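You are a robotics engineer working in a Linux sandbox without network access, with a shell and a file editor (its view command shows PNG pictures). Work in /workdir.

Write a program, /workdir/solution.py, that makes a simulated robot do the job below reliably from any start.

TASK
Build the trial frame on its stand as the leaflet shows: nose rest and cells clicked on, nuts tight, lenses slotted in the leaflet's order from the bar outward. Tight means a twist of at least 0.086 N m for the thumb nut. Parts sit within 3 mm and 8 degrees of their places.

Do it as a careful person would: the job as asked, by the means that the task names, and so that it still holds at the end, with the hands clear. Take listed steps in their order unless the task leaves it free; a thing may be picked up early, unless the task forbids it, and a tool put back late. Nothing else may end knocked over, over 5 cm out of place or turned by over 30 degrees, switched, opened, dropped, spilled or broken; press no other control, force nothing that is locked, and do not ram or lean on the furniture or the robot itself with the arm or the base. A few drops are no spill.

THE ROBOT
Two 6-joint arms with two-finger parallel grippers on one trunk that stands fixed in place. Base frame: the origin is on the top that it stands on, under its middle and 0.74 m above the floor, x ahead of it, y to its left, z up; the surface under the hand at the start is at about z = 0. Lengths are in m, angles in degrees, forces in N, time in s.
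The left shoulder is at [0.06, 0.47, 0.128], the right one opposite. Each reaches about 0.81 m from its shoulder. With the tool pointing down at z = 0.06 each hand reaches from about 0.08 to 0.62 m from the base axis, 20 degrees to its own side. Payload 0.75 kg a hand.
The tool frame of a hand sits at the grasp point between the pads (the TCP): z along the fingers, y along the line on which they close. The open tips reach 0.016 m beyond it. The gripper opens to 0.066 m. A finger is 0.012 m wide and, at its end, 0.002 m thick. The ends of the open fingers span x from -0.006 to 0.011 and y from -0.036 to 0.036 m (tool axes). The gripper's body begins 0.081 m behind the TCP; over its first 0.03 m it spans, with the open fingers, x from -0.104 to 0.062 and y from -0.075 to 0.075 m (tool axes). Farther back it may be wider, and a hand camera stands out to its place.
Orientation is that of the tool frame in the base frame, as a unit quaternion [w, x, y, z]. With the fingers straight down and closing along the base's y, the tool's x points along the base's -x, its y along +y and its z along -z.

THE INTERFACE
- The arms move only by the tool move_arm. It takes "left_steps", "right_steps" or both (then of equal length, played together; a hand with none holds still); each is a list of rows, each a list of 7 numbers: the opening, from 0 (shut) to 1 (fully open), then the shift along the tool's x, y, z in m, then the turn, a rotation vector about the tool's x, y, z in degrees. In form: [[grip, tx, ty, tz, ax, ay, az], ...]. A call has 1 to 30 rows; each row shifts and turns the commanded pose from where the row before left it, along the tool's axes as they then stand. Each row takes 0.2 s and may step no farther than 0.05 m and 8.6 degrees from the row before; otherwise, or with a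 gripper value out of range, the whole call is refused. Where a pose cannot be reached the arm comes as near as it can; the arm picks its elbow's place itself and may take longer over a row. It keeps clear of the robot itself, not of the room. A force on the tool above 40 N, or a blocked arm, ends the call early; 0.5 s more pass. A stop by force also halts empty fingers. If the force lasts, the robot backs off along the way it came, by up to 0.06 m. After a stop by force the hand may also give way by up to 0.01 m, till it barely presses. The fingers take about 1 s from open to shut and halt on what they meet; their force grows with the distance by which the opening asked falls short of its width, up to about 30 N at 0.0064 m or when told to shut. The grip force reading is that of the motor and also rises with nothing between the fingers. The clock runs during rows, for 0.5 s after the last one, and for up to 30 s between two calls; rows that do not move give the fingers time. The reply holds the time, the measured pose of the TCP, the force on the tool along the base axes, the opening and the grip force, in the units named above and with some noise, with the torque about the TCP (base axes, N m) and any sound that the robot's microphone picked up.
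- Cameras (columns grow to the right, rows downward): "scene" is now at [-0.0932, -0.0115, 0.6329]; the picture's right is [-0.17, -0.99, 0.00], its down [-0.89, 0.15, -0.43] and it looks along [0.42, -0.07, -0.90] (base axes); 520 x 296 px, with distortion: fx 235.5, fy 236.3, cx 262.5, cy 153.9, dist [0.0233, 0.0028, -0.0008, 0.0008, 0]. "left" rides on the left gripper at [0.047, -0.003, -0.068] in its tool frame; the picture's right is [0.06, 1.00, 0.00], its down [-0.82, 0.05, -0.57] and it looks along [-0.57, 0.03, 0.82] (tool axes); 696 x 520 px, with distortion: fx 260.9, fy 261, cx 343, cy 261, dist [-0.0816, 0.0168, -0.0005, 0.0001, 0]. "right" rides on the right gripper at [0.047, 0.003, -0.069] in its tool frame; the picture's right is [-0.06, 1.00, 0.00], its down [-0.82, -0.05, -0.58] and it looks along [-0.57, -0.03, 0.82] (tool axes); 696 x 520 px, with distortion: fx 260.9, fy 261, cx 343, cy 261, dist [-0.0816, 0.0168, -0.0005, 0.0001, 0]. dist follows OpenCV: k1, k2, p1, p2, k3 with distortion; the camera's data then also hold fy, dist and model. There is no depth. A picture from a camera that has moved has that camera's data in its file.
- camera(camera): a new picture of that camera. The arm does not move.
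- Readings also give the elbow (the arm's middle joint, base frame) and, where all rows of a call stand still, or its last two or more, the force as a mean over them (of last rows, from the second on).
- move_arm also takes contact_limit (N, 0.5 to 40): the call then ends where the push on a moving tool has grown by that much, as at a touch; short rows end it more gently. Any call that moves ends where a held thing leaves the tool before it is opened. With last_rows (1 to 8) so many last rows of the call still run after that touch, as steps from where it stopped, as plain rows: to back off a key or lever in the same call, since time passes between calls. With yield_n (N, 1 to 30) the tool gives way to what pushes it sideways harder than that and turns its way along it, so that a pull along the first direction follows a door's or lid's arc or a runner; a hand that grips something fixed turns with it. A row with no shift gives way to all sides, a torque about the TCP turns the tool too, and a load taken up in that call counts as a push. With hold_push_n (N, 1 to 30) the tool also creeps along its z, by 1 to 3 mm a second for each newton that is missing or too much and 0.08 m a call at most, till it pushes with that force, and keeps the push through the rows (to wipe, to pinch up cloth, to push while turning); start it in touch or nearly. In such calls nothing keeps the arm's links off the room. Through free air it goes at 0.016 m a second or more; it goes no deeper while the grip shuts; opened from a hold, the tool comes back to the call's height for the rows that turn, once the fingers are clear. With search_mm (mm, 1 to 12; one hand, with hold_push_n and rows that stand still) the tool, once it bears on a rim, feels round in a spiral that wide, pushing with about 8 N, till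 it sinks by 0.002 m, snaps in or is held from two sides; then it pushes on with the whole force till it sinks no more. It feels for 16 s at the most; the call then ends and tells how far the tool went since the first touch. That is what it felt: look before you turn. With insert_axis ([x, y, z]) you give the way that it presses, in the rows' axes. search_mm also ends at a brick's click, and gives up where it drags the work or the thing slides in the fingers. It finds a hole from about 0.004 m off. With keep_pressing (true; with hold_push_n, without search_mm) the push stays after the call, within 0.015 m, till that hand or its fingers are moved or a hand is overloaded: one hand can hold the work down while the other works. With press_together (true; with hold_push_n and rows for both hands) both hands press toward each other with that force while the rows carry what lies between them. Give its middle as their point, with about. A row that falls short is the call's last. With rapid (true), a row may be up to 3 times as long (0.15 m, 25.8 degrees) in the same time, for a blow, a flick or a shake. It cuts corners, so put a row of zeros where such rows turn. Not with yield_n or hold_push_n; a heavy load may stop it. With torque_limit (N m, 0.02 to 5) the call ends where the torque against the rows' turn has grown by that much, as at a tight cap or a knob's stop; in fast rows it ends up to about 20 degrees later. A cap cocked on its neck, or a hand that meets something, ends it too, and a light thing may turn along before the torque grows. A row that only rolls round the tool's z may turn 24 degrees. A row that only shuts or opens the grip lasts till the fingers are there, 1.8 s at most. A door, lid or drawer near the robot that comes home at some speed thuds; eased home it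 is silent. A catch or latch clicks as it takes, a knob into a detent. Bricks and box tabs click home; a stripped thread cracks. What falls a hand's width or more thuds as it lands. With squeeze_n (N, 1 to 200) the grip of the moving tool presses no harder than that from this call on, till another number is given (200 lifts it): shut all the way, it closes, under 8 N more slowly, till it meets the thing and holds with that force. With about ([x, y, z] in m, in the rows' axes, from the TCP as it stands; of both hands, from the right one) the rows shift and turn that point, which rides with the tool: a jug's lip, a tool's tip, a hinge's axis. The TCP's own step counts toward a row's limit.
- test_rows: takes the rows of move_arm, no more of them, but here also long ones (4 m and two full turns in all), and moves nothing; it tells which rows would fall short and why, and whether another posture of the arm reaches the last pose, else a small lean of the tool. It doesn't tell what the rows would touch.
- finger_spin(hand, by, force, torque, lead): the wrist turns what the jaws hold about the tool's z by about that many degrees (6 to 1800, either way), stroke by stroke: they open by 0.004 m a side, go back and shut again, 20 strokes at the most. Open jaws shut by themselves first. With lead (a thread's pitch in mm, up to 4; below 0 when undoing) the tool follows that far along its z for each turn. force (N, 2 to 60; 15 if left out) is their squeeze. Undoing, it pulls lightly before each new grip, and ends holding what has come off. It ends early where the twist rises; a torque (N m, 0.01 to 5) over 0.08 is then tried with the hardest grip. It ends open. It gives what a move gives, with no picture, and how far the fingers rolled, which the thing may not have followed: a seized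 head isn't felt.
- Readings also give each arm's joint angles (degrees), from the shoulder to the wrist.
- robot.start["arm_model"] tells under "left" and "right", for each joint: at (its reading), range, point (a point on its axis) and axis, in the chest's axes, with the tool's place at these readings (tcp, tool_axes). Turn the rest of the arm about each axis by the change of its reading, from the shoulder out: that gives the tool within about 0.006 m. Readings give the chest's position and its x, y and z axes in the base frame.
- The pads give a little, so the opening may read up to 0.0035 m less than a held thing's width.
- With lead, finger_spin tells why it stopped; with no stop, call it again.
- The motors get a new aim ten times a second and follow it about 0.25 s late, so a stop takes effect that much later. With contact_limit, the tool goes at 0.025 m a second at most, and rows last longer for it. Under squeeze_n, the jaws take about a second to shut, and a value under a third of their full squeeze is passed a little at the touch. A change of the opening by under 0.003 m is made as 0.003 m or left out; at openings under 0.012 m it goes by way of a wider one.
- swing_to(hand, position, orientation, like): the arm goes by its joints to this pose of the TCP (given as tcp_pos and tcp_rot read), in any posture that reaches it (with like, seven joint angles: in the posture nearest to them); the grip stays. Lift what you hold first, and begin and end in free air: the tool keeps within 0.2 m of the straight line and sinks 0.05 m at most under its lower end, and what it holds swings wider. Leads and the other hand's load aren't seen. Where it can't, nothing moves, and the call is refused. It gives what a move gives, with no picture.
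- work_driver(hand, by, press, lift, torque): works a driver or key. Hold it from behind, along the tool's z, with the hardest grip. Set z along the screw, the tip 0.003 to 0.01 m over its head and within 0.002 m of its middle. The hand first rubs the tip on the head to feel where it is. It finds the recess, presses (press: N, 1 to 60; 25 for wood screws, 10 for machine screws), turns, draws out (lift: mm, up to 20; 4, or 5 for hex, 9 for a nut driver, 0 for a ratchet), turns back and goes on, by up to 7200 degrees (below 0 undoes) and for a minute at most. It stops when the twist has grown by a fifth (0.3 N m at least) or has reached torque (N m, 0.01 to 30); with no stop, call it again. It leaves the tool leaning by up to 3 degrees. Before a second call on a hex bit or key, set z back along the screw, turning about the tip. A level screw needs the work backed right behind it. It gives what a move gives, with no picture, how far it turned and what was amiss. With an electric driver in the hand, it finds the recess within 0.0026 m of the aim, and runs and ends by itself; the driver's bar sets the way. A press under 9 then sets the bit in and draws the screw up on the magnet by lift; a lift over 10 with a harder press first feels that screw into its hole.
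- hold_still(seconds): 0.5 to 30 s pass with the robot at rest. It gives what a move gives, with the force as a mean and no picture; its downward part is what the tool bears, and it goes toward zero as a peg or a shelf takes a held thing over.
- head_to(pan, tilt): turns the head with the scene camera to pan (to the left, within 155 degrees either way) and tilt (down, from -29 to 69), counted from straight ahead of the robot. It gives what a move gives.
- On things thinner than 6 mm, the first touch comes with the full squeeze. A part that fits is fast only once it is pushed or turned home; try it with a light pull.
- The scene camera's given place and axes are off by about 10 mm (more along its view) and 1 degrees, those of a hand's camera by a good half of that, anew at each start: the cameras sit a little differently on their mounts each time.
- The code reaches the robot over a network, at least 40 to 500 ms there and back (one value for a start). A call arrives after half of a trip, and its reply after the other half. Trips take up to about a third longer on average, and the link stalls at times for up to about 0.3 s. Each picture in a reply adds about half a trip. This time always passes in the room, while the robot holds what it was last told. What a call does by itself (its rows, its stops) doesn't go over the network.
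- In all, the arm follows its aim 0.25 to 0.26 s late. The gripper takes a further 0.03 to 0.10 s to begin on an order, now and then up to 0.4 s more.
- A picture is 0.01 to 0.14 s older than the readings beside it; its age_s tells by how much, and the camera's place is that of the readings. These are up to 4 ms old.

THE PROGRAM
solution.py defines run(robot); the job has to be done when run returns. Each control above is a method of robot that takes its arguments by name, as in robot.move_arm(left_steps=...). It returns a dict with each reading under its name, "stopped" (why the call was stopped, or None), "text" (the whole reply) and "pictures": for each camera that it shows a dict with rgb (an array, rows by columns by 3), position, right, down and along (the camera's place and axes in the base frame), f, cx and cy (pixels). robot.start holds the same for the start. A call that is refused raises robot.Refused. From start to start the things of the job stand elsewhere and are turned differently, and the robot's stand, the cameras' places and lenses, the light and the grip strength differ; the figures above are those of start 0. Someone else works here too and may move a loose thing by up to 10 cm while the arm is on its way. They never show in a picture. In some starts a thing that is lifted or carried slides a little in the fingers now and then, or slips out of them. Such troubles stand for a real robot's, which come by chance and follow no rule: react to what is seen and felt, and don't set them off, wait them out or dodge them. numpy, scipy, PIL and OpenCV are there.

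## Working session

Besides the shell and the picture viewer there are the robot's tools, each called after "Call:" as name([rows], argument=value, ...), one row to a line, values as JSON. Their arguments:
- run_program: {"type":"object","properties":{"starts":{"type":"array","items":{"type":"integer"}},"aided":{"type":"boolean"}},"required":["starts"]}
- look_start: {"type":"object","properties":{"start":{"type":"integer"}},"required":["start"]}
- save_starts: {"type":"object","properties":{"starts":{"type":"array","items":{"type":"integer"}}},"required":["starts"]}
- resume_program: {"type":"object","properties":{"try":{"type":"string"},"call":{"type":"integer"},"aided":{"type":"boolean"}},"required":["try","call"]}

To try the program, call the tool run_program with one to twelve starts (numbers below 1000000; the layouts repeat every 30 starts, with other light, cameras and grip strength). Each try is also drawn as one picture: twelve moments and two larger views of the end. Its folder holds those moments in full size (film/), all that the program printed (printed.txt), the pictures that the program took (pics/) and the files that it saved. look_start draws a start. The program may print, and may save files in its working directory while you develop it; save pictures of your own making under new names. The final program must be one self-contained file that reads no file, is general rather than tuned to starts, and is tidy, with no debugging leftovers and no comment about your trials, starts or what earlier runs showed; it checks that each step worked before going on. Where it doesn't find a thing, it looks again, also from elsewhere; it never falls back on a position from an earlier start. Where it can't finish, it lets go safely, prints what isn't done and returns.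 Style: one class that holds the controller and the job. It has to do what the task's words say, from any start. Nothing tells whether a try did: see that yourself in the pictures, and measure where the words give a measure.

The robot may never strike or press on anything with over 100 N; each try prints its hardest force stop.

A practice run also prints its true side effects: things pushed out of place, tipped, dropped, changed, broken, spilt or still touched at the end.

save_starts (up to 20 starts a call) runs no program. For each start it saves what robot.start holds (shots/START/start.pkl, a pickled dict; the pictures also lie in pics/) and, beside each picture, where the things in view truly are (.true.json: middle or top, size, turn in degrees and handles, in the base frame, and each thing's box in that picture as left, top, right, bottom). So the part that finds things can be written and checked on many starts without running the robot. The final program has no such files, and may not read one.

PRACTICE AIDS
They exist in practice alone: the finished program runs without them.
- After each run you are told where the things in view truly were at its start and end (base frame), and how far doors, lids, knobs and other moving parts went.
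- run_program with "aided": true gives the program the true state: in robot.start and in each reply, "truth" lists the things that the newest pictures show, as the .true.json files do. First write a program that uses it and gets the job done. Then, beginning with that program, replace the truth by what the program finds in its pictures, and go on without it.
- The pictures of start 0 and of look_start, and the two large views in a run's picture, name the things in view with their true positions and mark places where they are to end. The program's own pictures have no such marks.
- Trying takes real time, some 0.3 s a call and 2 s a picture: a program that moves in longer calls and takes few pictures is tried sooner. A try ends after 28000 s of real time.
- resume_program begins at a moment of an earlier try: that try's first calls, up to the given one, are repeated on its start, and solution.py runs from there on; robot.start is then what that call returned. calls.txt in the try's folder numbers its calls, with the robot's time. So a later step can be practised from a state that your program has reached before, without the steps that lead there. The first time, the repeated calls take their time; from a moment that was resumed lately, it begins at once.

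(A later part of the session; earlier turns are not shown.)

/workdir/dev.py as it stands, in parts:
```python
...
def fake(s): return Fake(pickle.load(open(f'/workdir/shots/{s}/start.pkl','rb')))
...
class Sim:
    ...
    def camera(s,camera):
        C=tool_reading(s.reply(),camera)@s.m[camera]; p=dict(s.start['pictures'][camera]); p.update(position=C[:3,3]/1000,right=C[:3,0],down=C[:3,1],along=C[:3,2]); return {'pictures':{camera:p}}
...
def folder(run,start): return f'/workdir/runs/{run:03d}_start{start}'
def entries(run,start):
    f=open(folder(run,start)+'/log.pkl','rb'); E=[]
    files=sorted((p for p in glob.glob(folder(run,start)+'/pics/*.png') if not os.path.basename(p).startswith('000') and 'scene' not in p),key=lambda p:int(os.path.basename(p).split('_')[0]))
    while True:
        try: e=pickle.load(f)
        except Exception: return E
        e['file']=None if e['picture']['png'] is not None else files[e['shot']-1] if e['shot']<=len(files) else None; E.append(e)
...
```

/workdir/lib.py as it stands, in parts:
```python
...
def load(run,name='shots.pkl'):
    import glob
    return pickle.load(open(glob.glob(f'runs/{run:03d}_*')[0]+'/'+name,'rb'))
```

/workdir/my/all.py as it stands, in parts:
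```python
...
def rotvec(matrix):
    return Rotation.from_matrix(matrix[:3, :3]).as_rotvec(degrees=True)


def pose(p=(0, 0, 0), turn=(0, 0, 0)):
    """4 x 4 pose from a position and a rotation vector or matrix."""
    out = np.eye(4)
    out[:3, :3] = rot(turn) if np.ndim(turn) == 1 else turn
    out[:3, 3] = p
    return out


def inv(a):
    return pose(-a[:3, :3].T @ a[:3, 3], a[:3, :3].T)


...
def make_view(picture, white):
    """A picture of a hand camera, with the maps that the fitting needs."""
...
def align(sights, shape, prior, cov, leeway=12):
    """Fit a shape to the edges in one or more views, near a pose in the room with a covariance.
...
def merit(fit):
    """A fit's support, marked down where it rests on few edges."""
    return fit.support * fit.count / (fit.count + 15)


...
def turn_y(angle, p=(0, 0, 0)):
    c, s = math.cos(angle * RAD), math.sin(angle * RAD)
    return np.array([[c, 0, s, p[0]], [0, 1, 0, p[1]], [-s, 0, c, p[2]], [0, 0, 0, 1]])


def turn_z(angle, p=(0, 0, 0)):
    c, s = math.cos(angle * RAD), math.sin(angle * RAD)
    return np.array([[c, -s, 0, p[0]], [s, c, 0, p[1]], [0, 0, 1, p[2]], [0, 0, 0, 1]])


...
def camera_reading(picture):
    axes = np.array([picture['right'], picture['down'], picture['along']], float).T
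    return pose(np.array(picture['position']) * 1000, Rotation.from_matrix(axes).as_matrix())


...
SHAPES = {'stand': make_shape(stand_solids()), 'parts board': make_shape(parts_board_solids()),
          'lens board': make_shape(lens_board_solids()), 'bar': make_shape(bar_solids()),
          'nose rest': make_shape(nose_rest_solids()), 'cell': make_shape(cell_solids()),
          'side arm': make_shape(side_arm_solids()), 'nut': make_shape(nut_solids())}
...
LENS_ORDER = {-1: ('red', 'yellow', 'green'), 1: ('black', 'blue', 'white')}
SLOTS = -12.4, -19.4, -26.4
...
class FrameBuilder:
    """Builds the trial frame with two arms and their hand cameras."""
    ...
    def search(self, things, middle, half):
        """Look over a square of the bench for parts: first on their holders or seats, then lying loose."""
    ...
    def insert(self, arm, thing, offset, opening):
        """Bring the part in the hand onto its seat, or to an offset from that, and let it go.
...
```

View /workdir/my/a.png

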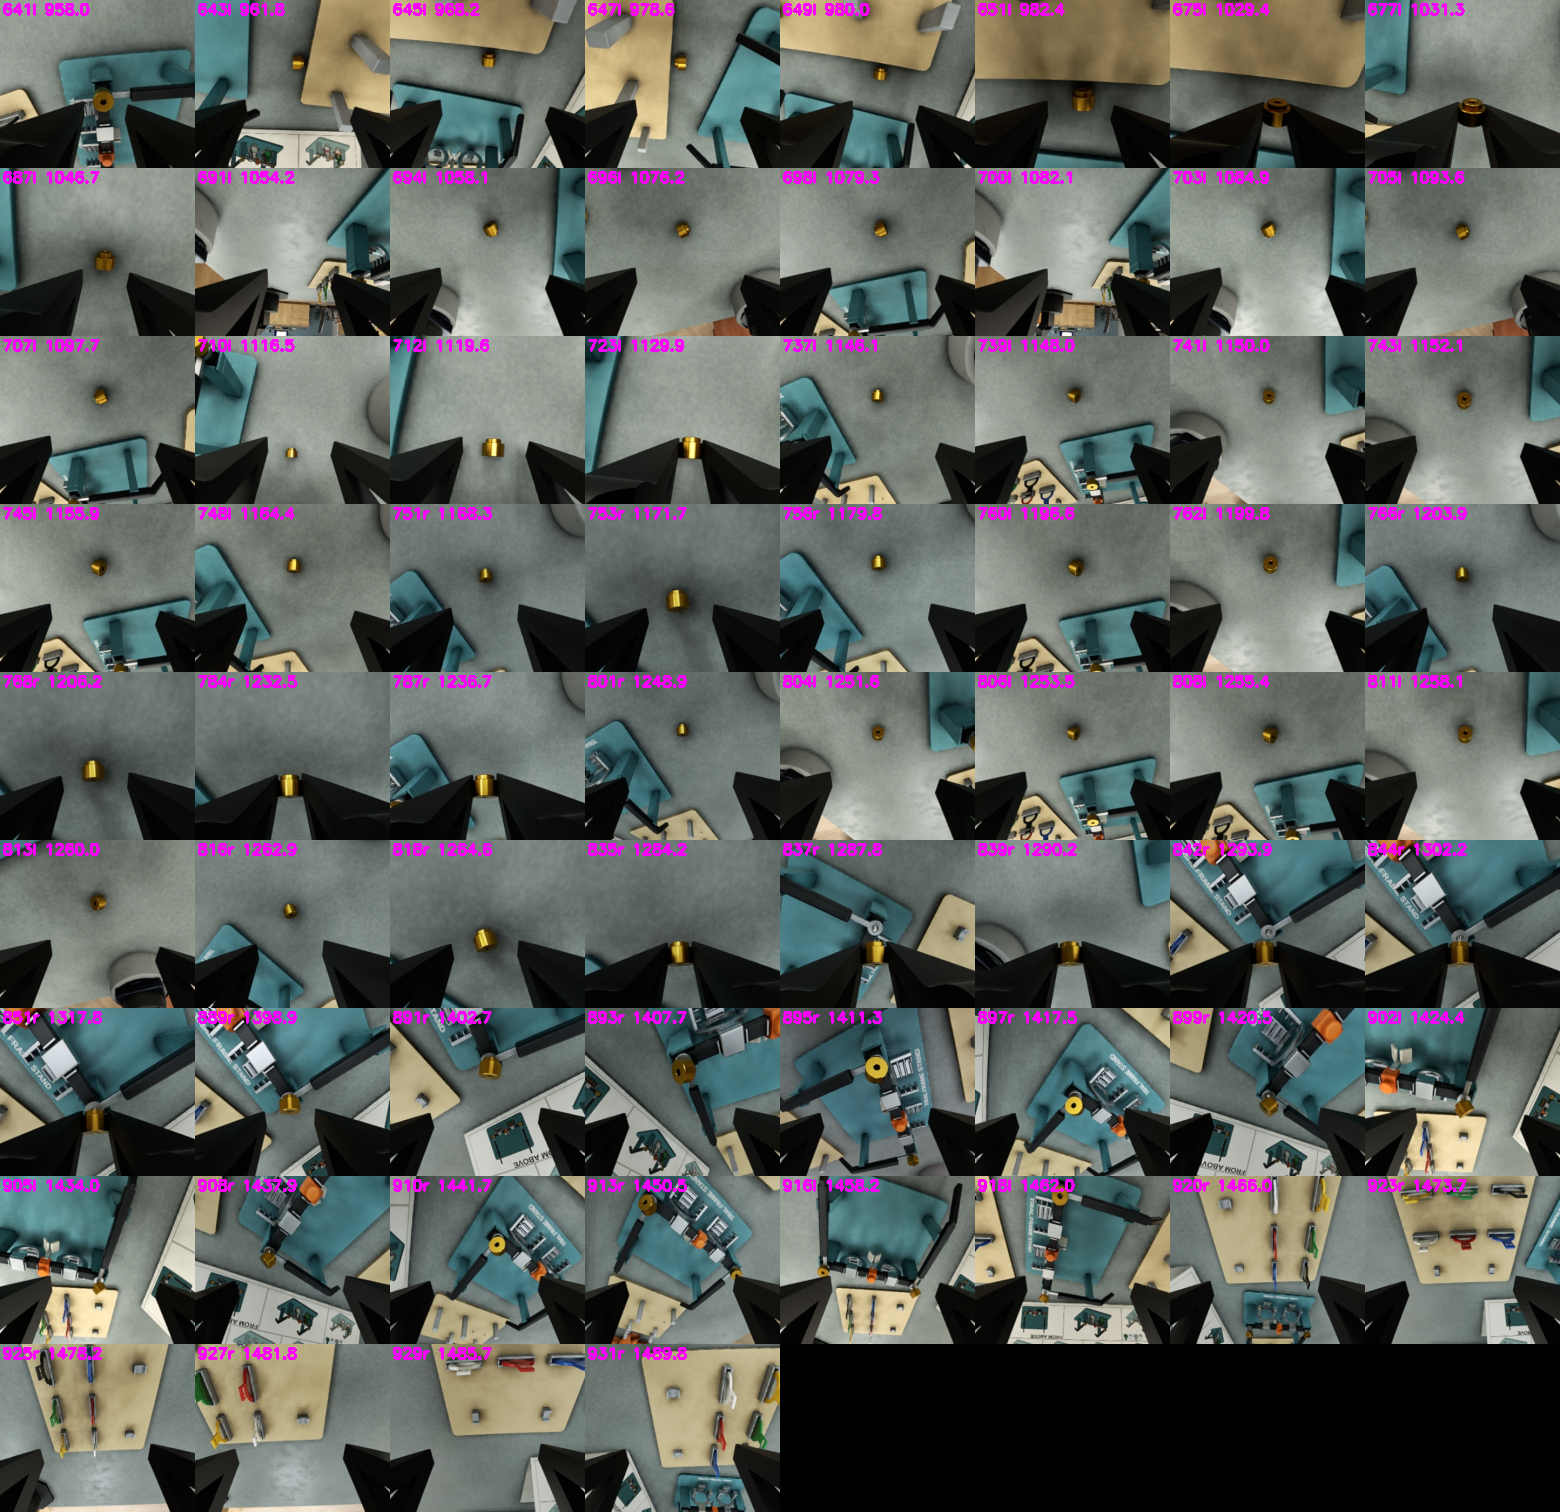

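```bash
cd /workdir && python - <<'EOF'
import cv2,glob,numpy as np
T=[]
for k in 835,839,842,844,851,889,891,893,895,897,899,902:
    im=cv2.imread(glob.glob(f'runs/047_start312/pics/{k}_*.png')[0]); h=cv2.cvtColor(im,cv2.COLOR_BGR2HSV)
    m=((h[...,0]>14)&(h[...,0]<30)&(h[...,1]>170)).astype(np.uint8); m[:,:230]=0; m[:,470:]=0; m[300:]=0
    n,l,st,c=cv2.connectedComponentsWithStats(cv2.dilate(m,np.ones((5,5)))); x,y=c[1+st[1:,4].argmax()].astype(int)
    t=cv2.resize(im[max(0,y-42):max(0,y-42)+84,x-42:x+42],(252,252),interpolation=cv2.INTER_CUBIC); cv2.putText(t,str(k),(2,16),0,0.6,(255,0,255),2); T.append(t)
cv2.imwrite('my/a.png',np.vstack([np.hstack(T[:6]),np.hstack(T[6:])]))
EOF
cat > my/u3.py <<'EOF'
# lens rolls at the end of unlogged tries, fitted in the last three pictures
import sys,re; sys.path.insert(0,'/workdir')
from dev import *
run=int(sys.argv[1])
for a in sys.argv[2:]:
    s,x,y,yaw=map(float,a.split(',')); s=int(s); d=folder(run,s)
    F=sorted((int(re.search(r'(\d+)_\w+\.png',f)[1]),f) for f in glob.glob(d+'/pics/*.png'))[-3:]
    S=turn_z(yaw,(x,y,0)); views=[]
    bar=S@pose((0,-30,76)); P={'bar':bar,'nose rest':bar}
    items=[(SHAPES['stand'],S),(SHAPES['bar'],bar),(SHAPES['nose rest'],bar)]+[(SHAPES['cell'],bar@pose((32*k,0,0))) for k in(-1,1)]+[(SHAPES['side arm'],bar@pose((70*k,0,0))) for k in(-1,1)]
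    L={LENS_ORDER[k][j]:(k,pose((0,SLOTS[j],-36.3))) for k in(-1,1) for j in range(3)}
    items+=[(SHAPES[n+' lens'],bar@pose((32*k,0,0))@g) for n,(k,g) in L.items()]
    sup=[]
    for k,f in F:
        p=json.load(open(f[:-3]+'json')); p['rgb']=cv2.imread(f)[:,:,::-1]
        B=FrameBuilder(fake(s%30)) if not views else B
        v=make_view(p,B.arms[0].white*0+np.median(p['rgb'][p['rgb'].max(2)-p['rgb'].min(2)<25],0)); C=camera_reading(p); best=None
        rng=np.random.default_rng(0)
        for t in range(14):
            v.pose=C@pose(rng.normal(size=3)*8*(t>0),rng.normal(size=3)*2.5*(t>0))
            fit=align([(v,[(sh,inv(v.pose)@pl) for sh,pl in items[1:]])],SHAPES['stand'],S,np.diag([12,12,10,3,3,3.])**2,25)
            if best is None or fit.support>best[0]: best=fit.support,S@inv(fit.place)@v.pose
        v.pose=best[1]; views.append(v); sup.append(round(best[0],2))
    def fit_in(i,place,spread):
        return align([(v,[(sh,inv(v.pose)@pl) for j,(sh,pl) in enumerate(items) if j!=i]) for v in views],items[i][0],place,np.diag(spread)**2)
    for i in 1,3,4: items[i]=items[i][0],fit_in(i,items[i][1],(1,.6,.6,2,1,1)).place
    for _ in range(2):
        out=[]
        for i,(n,(k,g)) in enumerate(L.items(),7):
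            goal=items[3+(k>0)][1]@g
            f=max((fit_in(i,goal@turn_y(r),(0.8,0.6,0.4,1.5,3,1.5)) for r in range(-24,25,6)),key=merit); items[i]=items[i][0],f.place
            out.append(f'{n} {rotvec(inv(goal)@f.place)[1]:+.1f} ({merit(f):.2f})')
    print(s,sup,' '.join(out),flush=True)
EOF
(python my/u3.py 47 355,278,-71,-21 366,240,-82,155 368,235,26,175 370,266,-31,85 314,307,17,-86 315,294,3,3 > my/u3a.txt 2>&1 &); python my/u3.py 47 317,239,28,-105 318,298,69,-92 319,336,25,5 321,286,-41,-94 323,273,-4,5; sleep 15; cat my/u3a.txt
```

```text
317 [np.float64(0.58), np.float64(0.55), np.float64(0.63)] red +5.1 (0.62) yellow -7.2 (0.58) green -1.3 (0.46) black +9.5 (0.35) blue -0.4 (0.59) white +0.8 (0.57)
318 [np.float64(0.47), np.float64(0.66), np.float64(0.7)] red +5.9 (0.45) yellow +5.3 (0.49) green +4.8 (0.49) black +3.6 (0.33) blue +3.7 (0.54) white +6.1 (0.61)
319 [np.float64(0.65), np.float64(0.69), np.float64(0.52)] red -6.2 (0.62) yellow -6.2 (0.57) green +3.7 (0.51) black -5.6 (0.34) blue -5.7 (0.53) white -4.4 (0.57)
321 [np.float64(0.67), np.float64(0.64), np.float64(0.75)] red -3.8 (0.65) yellow -4.3 (0.60) green -5.1 (0.54) black -7.1 (0.48) blue -3.6 (0.55) white -4.6 (0.61)
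323 [np.float64(0.7), np.float64(0.69), np.float64(0.74)] red +2.9 (0.55) yellow +2.3 (0.50) green +3.5 (0.51) black -7.0 (0.36) blue -6.1 (0.51) white -5.8 (0.58)
355 [np.float64(0.56), np.float64(0.69), np.float64(0.55)] red +5.3 (0.56) yellow +4.1 (0.46) green -3.4 (0.50) black -7.2 (0.47) blue +1.6 (0.54) white +7.8 (0.53)
366 [np.float64(0.52), np.float64(0.6), np.float64(0.68)] red -8.4 (0.48) yellow -6.8 (0.43) green +4.8 (0.51) black +3.6 (0.42) blue -8.5 (0.56) white +3.5 (0.52)
368 [np.float64(0.4), np.float64(0.63), np.float64(0.58)] red +6.1 (0.52) yellow -5.6 (0.55) green +3.9 (0.54) black -6.8 (0.36) blue -5.9 (0.56) white +5.0 (0.60)
370 [np.float64(0.61), np.float64(0.68), np.float64(0.71)] red -6.7 (0.53) yellow +3.6 (0.48) green -5.1 (0.49) black -7.0 (0.40) blue -7.0 (0.57) white -4.5 (0.63)
314 [np.float64(0.59), np.float64(0.67), np.float64(0.58)] red -4.3 (0.50) yellow +5.6 (0.63) green +0.8 (0.61) black -2.1 (0.45) blue +3.0 (0.55) white +5.3 (0.65)
315 [np.float64(0.62), np.float64(0.64), np.float64(0.61)] red +7.0 (0.51) yellow -0.7 (0.48) green -1.5 (0.48) black -9.0 (0.33) blue -6.4 (0.50) white -5.4 (0.55)
```

View /workdir/my/a.png

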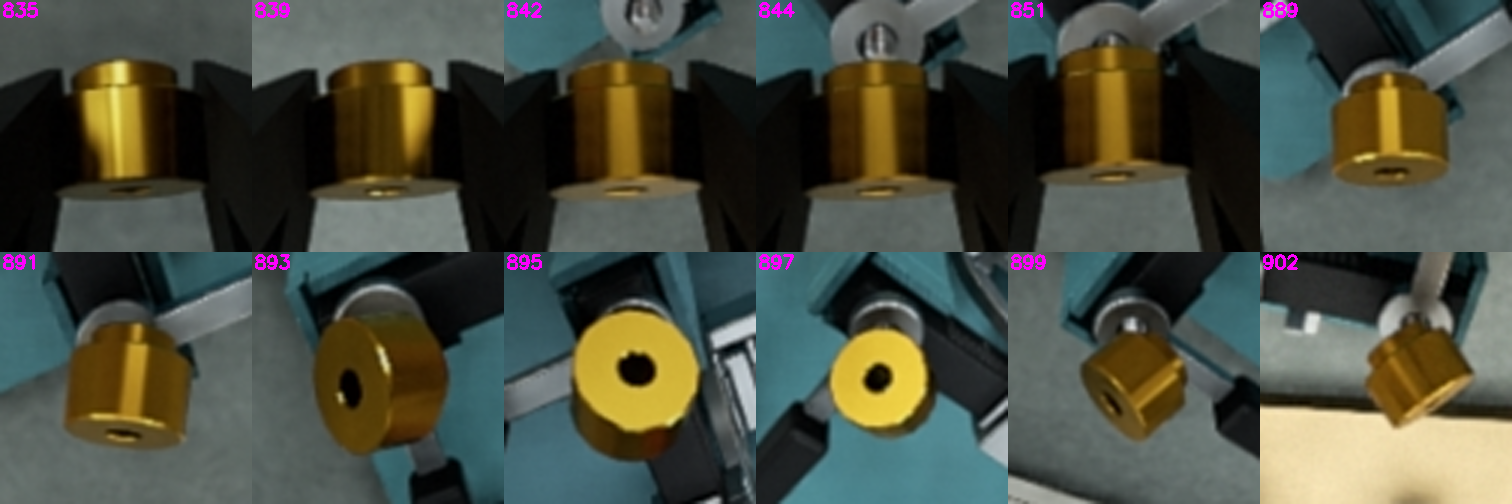

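```bash
cd /workdir && cat > my/q87.py <<'EOF'
import sys,re; sys.path.insert(0,'/workdir')
from dev import *
from collections import Counter
TN={'minus sphere lens':'red','plus sphere lens':'black','minus cylinder lens':'yellow','plus cylinder lens':'blue','filter lens':'green','prism lens':'white'}
C=Counter(); args=[]
for d in sorted(glob.glob('runs/043_start*')+glob.glob('runs/046_start*')+glob.glob('runs/037_start*')):
    run,s=map(int,re.findall(r'\d+',d)); T={}
    for e in entries(run,s)[-3:]:
        for x in e['truth'] or ():
            if x['name'] in TN: T[TN[x['name']]]=x['tilt']
            if x['name']=='trial frame stand': S=x
    C.update(T.values())
    if run>=43: print(run,s,T); args.append(f"{s},{S['centre'][0]*1000:.0f},{S['centre'][1]*1000:.0f},{S['yaw']}") if run==43 else 0
print(sorted(C.items())); open('my/args.txt','w').write(' '.join(args))
EOF
python my/q87.py; python my/u3.py 43 $(cat my/args.txt) | sed -E 's/\[np[^]]*\]//'
```

```text
43 342 {'red': 6, 'black': 4, 'yellow': 5, 'blue': 5, 'green': 5, 'white': 0}
43 343 {'red': 4, 'black': 8, 'yellow': 1, 'blue': 4, 'green': 3, 'white': 2}
43 344 {'red': 4, 'black': 7, 'yellow': 2, 'blue': 4, 'green': 1, 'white': 4}
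43 345 {'red': 4, 'black': 6, 'yellow': 2, 'blue': 3, 'green': 7, 'white': 2}
43 346 {'red': 7, 'black': 5, 'yellow': 4, 'blue': 4, 'green': 4, 'white': 5}
43 347 {'red': 6, 'black': 6, 'yellow': 1, 'blue': 4, 'green': 1, 'white': 4}
43 348 {'red': 5, 'black': 5, 'yellow': 7, 'blue': 2, 'green': 1, 'white': 4}
43 349 {'red': 5, 'black': 5, 'yellow': 4, 'blue': 6, 'green': 5, 'white': 4}
43 350 {'red': 7, 'black': 5, 'yellow': 4, 'blue': 4, 'green': 4, 'white': 8}
43 351 {'red': 5, 'black': 3, 'yellow': 3, 'blue': 3, 'green': 7, 'white': 5}
43 352 {'red': 6, 'black': 5, 'yellow': 2, 'blue': 4, 'green': 5, 'white': 4}
43 353 {'red': 5, 'black': 7, 'yellow': 6, 'blue': 2, 'green': 5, 'white': 8}
46 325 {'red': 1, 'black': 5, 'yellow': 1, 'blue': 4, 'green': 2, 'white': 4}
[(0, 4), (1, 13), (2, 16), (3, 9), (4, 34), (5, 36), (6, 12), (7, 13), (8, 12), (61, 1)]
342  red -7.2 (0.57) yellow -6.3 (0.49) green -6.0 (0.51) black +3.4 (0.40) blue -5.3 (0.60) white +0.1 (0.60)
343  red +3.4 (0.51) yellow -1.3 (0.50) green +3.2 (0.53) black +7.6 (0.31) blue -3.4 (0.55) white +2.3 (0.60)
344  red -4.5 (0.56) yellow -1.6 (0.67) green -1.0 (0.50) black +5.6 (0.49) blue -3.4 (0.60) white -3.6 (0.64)
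345  red +4.1 (0.53) yellow +2.0 (0.43) green -7.3 (0.56) black +6.2 (0.40) blue -3.9 (0.49) white -2.6 (0.60)
346  red -7.0 (0.51) yellow +4.4 (0.49) green +4.0 (0.51) black -6.9 (0.41) blue -3.4 (0.46) white -4.5 (0.55)
347  red -8.5 (0.61) yellow -2.0 (0.50) green -1.6 (0.46) black -5.6 (0.37) blue -3.9 (0.54) white -3.1 (0.61)
348  red +5.5 (0.51) yellow -6.6 (0.60) green -1.0 (0.53) black +6.1 (0.34) blue +2.4 (0.51) white +4.6 (0.62)
349  red +5.1 (0.57) yellow +4.5 (0.62) green +4.9 (0.54) black +6.1 (0.41) blue -5.6 (0.58) white +5.0 (0.55)
350  red +6.3 (0.60) yellow -4.8 (0.64) green -3.7 (0.57) black +4.6 (0.41) blue +3.5 (0.62) white -7.3 (0.57)
351  red +5.8 (0.52) yellow -3.6 (0.56) green -7.1 (0.56) black -2.3 (0.42) blue +3.2 (0.65) white +5.3 (0.54)
352  red -6.5 (0.53) yellow -2.4 (0.50) green -5.8 (0.54) black -5.0 (0.39) blue -3.7 (0.58) white +3.5 (0.62)
353  red +5.3 (0.57) yellow -6.0 (0.55) green -5.0 (0.54) black +7.5 (0.39) blue -2.7 (0.56) white -6.7 (0.60)
```

```bash
cd /workdir && for s in 315 317 366; do echo $s; tail -9 runs/047_start$s/calls.txt | tr '\n' ';'; ls runs/047_start$s/pics | grep png | sort -n | tail -1; done
cat > x_probe.py <<'EOF'
def run(robot):
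    seen = {}
    for reply in [robot.start] + [robot.camera(camera=name) for name in ('left', 'right', 'scene')]:
        for thing in reply.get('truth') or ():
            if 'lens' in thing['name'] and 'board' not in thing['name'] or thing['name'] in ('bridge bar', 'nose rest'):
                seen[thing['name'], tuple(thing['centre'])] = thing.get('tilt')
    print(', '.join(f'{name} {tilt}' for (name, _), tilt in seen.items()))
EOF
```

```text
315
1077 1520.1 s move_arm;1078 1521.5 s move_arm;1079 1521.6 s camera;1080 1525.2 s move_arm;1081 1525.3 s camera;1082 1529.0 s move_arm;1083 1529.1 s camera;1084 1540.2 s move_arm;1085 1544.0 s move_arm;1142_right.png
317
1038 1490.8 s move_arm;1039 1490.9 s camera;1040 1495.7 s move_arm;1041 1499.7 s move_arm;1042 1499.8 s camera;1043 1503.6 s move_arm;1044 1503.7 s camera;1045 1519.7 s move_arm;1046 1520.5 s move_arm;1105_left.png
366
1318 1986.0 s move_arm;1319 1987.8 s move_arm;1320 1987.9 s camera;1321 1991.6 s move_arm;1322 1991.7 s camera;1323 1997.8 s move_arm;1324 1997.9 s camera;1325 2010.4 s move_arm;1326 2014.2 s move_arm;1389_right.png
```

```bash
cd /workdir && cp x_probe.py solution.py
```

```text
(no output)
```

Call:
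resume_program(try="047_start317", call=1044, aided=true)

```text
start 317: the program ran to its end; ended at 1504 s after 3 calls; force stops 0; side effects: none; picture: runs/048_start317/film.png
truly, at the start (base frame, m): trial frame stand middle [0.238, 0.028, 0.041], turned -105.0 degrees; bridge bar middle [0.39, -0.213, 0.032], turned -85.0 degrees; side arm middle [0.321, 0.333, 0.033], turned -90.0 degrees; side arm middle [0.321, 0.295, 0.033], turned -90.0 degrees; minus sphere lens middle [0.321, -0.217, 0.038], turned -85.0 degrees; plus sphere lens middle [0.255, -0.16, 0.038], turned -85.0 degrees; minus cylinder lens middle [0.266, -0.284, 0.038], turned -85.0 degrees; plus cylinder lens middle [0.315, -0.155, 0.038], turned -85.0 degrees; filter lens middle [0.261, -0.222, 0.038], turned -85.0 degrees; prism lens middle [0.326, -0.278, 0.038], turned -85.0 degrees; nose rest middle [0.298, 0.176, 0.016], turned -153.0 degrees; lens cell middle [0.354, 0.231, 0.028], turned -95.0 degrees; thumb nut middle [0.247, 0.251, 0.014], turned -90.0 degrees; lens cell middle [0.393, 0.122, 0.02], turned -33.0 degrees; thumb nut middle [0.417, 0.278, 0.014], turned -27.0 degrees; frame parts board middle [0.322, 0.253, 0.035], turned -90.0 degrees
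truly, at the end (base frame, m): trial frame stand middle [0.239, 0.028, 0.041], turned -105.0 degrees; bridge bar middle [0.21, 0.035, 0.076], turned -105.0 degrees; side arm middle [0.254, -0.049, 0.067], turned -105.0 degrees; side arm middle [0.29, 0.087, 0.067], turned -104.0 degrees; minus sphere lens middle [0.206, 0.068, 0.051], turned -105.0 degrees; plus sphere lens middle [0.19, 0.006, 0.051], turned -105.0 degrees; minus cylinder lens middle [0.2, 0.072, 0.051], turned -105.0 degrees; plus cylinder lens middle [0.183, 0.009, 0.051], turned -105.0 degrees; filter lens middle [0.193, 0.074, 0.051], turned -105.0 degrees; prism lens middle [0.177, 0.011, 0.051], turned -105.0 degrees; nose rest middle [0.216, 0.034, 0.062], turned -104.0 degrees; lens cell middle [0.207, 0.069, 0.048], turned -105.0 degrees; thumb nut middle [0.228, 0.103, 0.086], turned 40.0 degrees; lens cell middle [0.191, 0.007, 0.048], turned -105.0 degrees; thumb nut middle [0.192, -0.032, 0.086], turned -64.0 degrees; frame parts board middle [0.322, 0.253, 0.035], turned -90.0 degrees
bridge bar 0, minus sphere lens 5, plus sphere lens 8, minus cylinder lens 4, plus cylinder lens 0, filter lens 2, prism lens 1, nose rest 0, lens cell 0, lens cell 0
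```

Call:
resume_program(try="047_start315", call=1081, aided=true)

```text
start 315: the program ran to its end; ended at 1526 s after 3 calls; force stops 0; side effects: none; picture: runs/049_start315/film.png
truly, at the start (base frame, m): trial frame stand middle [0.294, 0.003, 0.041], turned 3.0 degrees; bridge bar middle [0.387, -0.204, 0.032], turned -90.0 degrees; side arm middle [0.316, 0.333, 0.033], turned -92.0 degrees; side arm middle [0.314, 0.295, 0.033], turned -92.0 degrees; minus sphere lens middle [0.317, -0.202, 0.038], turned -90.0 degrees; plus sphere lens middle [0.257, -0.139, 0.038], turned -90.0 degrees; minus cylinder lens middle [0.256, -0.263, 0.038], turned -90.0 degrees; plus cylinder lens middle [0.317, -0.14, 0.038], turned -90.0 degrees; filter lens middle [0.257, -0.201, 0.038], turned -90.0 degrees; prism lens middle [0.316, -0.264, 0.038], turned -90.0 degrees; nose rest middle [0.255, 0.16, 0.014], turned -159.0 degrees; lens cell middle [0.392, 0.249, 0.028], turned 92.0 degrees; thumb nut middle [0.326, 0.226, 0.014], turned -138.0 degrees; lens cell middle [0.387, 0.137, 0.018], turned 45.0 degrees; thumb nut middle [0.279, 0.252, 0.014], turned -92.0 degrees; frame parts board middle [0.314, 0.253, 0.035], turned -92.0 degrees
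truly, at the end (base frame, m): trial frame stand middle [0.294, 0.003, 0.041], turned 3.0 degrees; bridge bar middle [0.296, -0.026, 0.076], turned 3.0 degrees; side arm middle [0.222, 0.033, 0.067], turned 3.0 degrees; side arm middle [0.362, 0.041, 0.067], turned 3.0 degrees; minus sphere lens middle [0.267, -0.041, 0.051], turned 4.0 degrees; plus sphere lens middle [0.326, -0.037, 0.051], turned 4.0 degrees; minus cylinder lens middle [0.264, -0.048, 0.051], turned 4.0 degrees; plus cylinder lens middle [0.327, -0.044, 0.051], turned 4.0 degrees; filter lens middle [0.265, -0.054, 0.051], turned 4.0 degrees; prism lens middle [0.328, -0.051, 0.051], turned 3.0 degrees; nose rest middle [0.295, -0.021, 0.062], turned 3.0 degrees; lens cell middle [0.264, -0.04, 0.048], turned 4.0 degrees; thumb nut middle [0.365, -0.022, 0.086], turned 171.0 degrees; lens cell middle [0.328, -0.036, 0.048], turned 4.0 degrees; thumb nut middle [0.226, -0.031, 0.086], turned -159.0 degrees; trial lens board middle [0.325, -0.204, 0.012], turned -90.0 degrees
bridge bar 0, minus sphere lens 7, plus sphere lens 8, minus cylinder lens 0, plus cylinder lens 6, filter lens 1, prism lens 5, nose rest 0, lens cell 0, lens cell 0
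```

Call:
resume_program(try="047_start366", call=1324, aided=true)

```text
start 366: the program ran to its end; ended at 1998 s after 3 calls; force stops 0; side effects: none; picture: runs/050_start366/film.png
truly, at the start (base frame, m): trial frame stand middle [0.241, -0.077, 0.041], turned 155.0 degrees; bridge bar middle [0.38, -0.347, 0.032], turned -107.0 degrees; side arm middle [0.313, 0.24, 0.033], turned 80.0 degrees; side arm middle [0.327, 0.197, 0.033], turned -94.0 degrees; minus sphere lens middle [0.313, -0.325, 0.038], turned -107.0 degrees; plus sphere lens middle [0.273, -0.248, 0.038], turned -107.0 degrees; minus cylinder lens middle [0.238, -0.367, 0.038], turned -107.0 degrees; plus cylinder lens middle [0.331, -0.266, 0.038], turned -107.0 degrees; filter lens middle [0.256, -0.308, 0.038], turned -107.0 degrees; prism lens middle [0.295, -0.384, 0.038], turned -107.0 degrees; nose rest middle [0.396, 0.029, 0.012], turned -73.0 degrees; lens cell middle [0.405, 0.14, 0.028], turned 6.0 degrees; thumb nut middle [0.344, 0.158, 0.014], turned -77.0 degrees; lens cell middle [0.323, 0.1, 0.042], turned -93.0 degrees; thumb nut middle [0.4, 0.079, 0.014], turned 32.0 degrees; frame parts board middle [0.326, 0.155, 0.035], turned -94.0 degrees
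truly, at the end (base frame, m): trial frame stand middle [0.24, -0.082, 0.041], turned 155.0 degrees; bridge bar middle [0.252, -0.055, 0.076], turned 155.0 degrees; side arm middle [0.161, -0.083, 0.067], turned 154.0 degrees; side arm middle [0.289, -0.141, 0.067], turned 154.0 degrees; minus sphere lens middle [0.289, -0.057, 0.051], turned 155.0 degrees; plus sphere lens middle [0.228, -0.029, 0.051], turned 155.0 degrees; minus cylinder lens middle [0.291, -0.051, 0.051], turned 155.0 degrees; plus cylinder lens middle [0.233, -0.024, 0.051], turned 155.0 degrees; filter lens middle [0.291, -0.044, 0.051], turned 155.0 degrees; prism lens middle [0.234, -0.017, 0.051], turned 155.0 degrees; nose rest middle [0.25, -0.06, 0.062], turned 155.0 degrees; lens cell middle [0.228, -0.031, 0.048], turned 155.0 degrees; thumb nut middle [0.316, -0.084, 0.086], turned 165.0 degrees; lens cell middle [0.286, -0.058, 0.048], turned 155.0 degrees; thumb nut middle [0.189, -0.025, 0.086], turned -8.0 degrees; orange t-shirt middle [0.302, 0.386, 0.025], its own corners (two of the hem, then the upper outer ends) [[0.239, 0.405, 0.002], [0.266, 0.317, 0.002], [0.298, 0.292, 0.001], [0.258, 0.469, 0.001]], the middle of its top edge [0.402, 0.365, 0.002], 21% lying open
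bridge bar 0, minus sphere lens 8, plus sphere lens 4, minus cylinder lens 6, plus cylinder lens 8, filter lens 4, prism lens 3, nose rest 0, lens cell 0, lens cell 0
```

```bash
cd /workdir && cp old/solution_run47.py solution.py && cmp solution.py runs/047_start323/solution.py && echo "restored: same as the file of run 047"
```

```text
restored: same as the file of run 047
```

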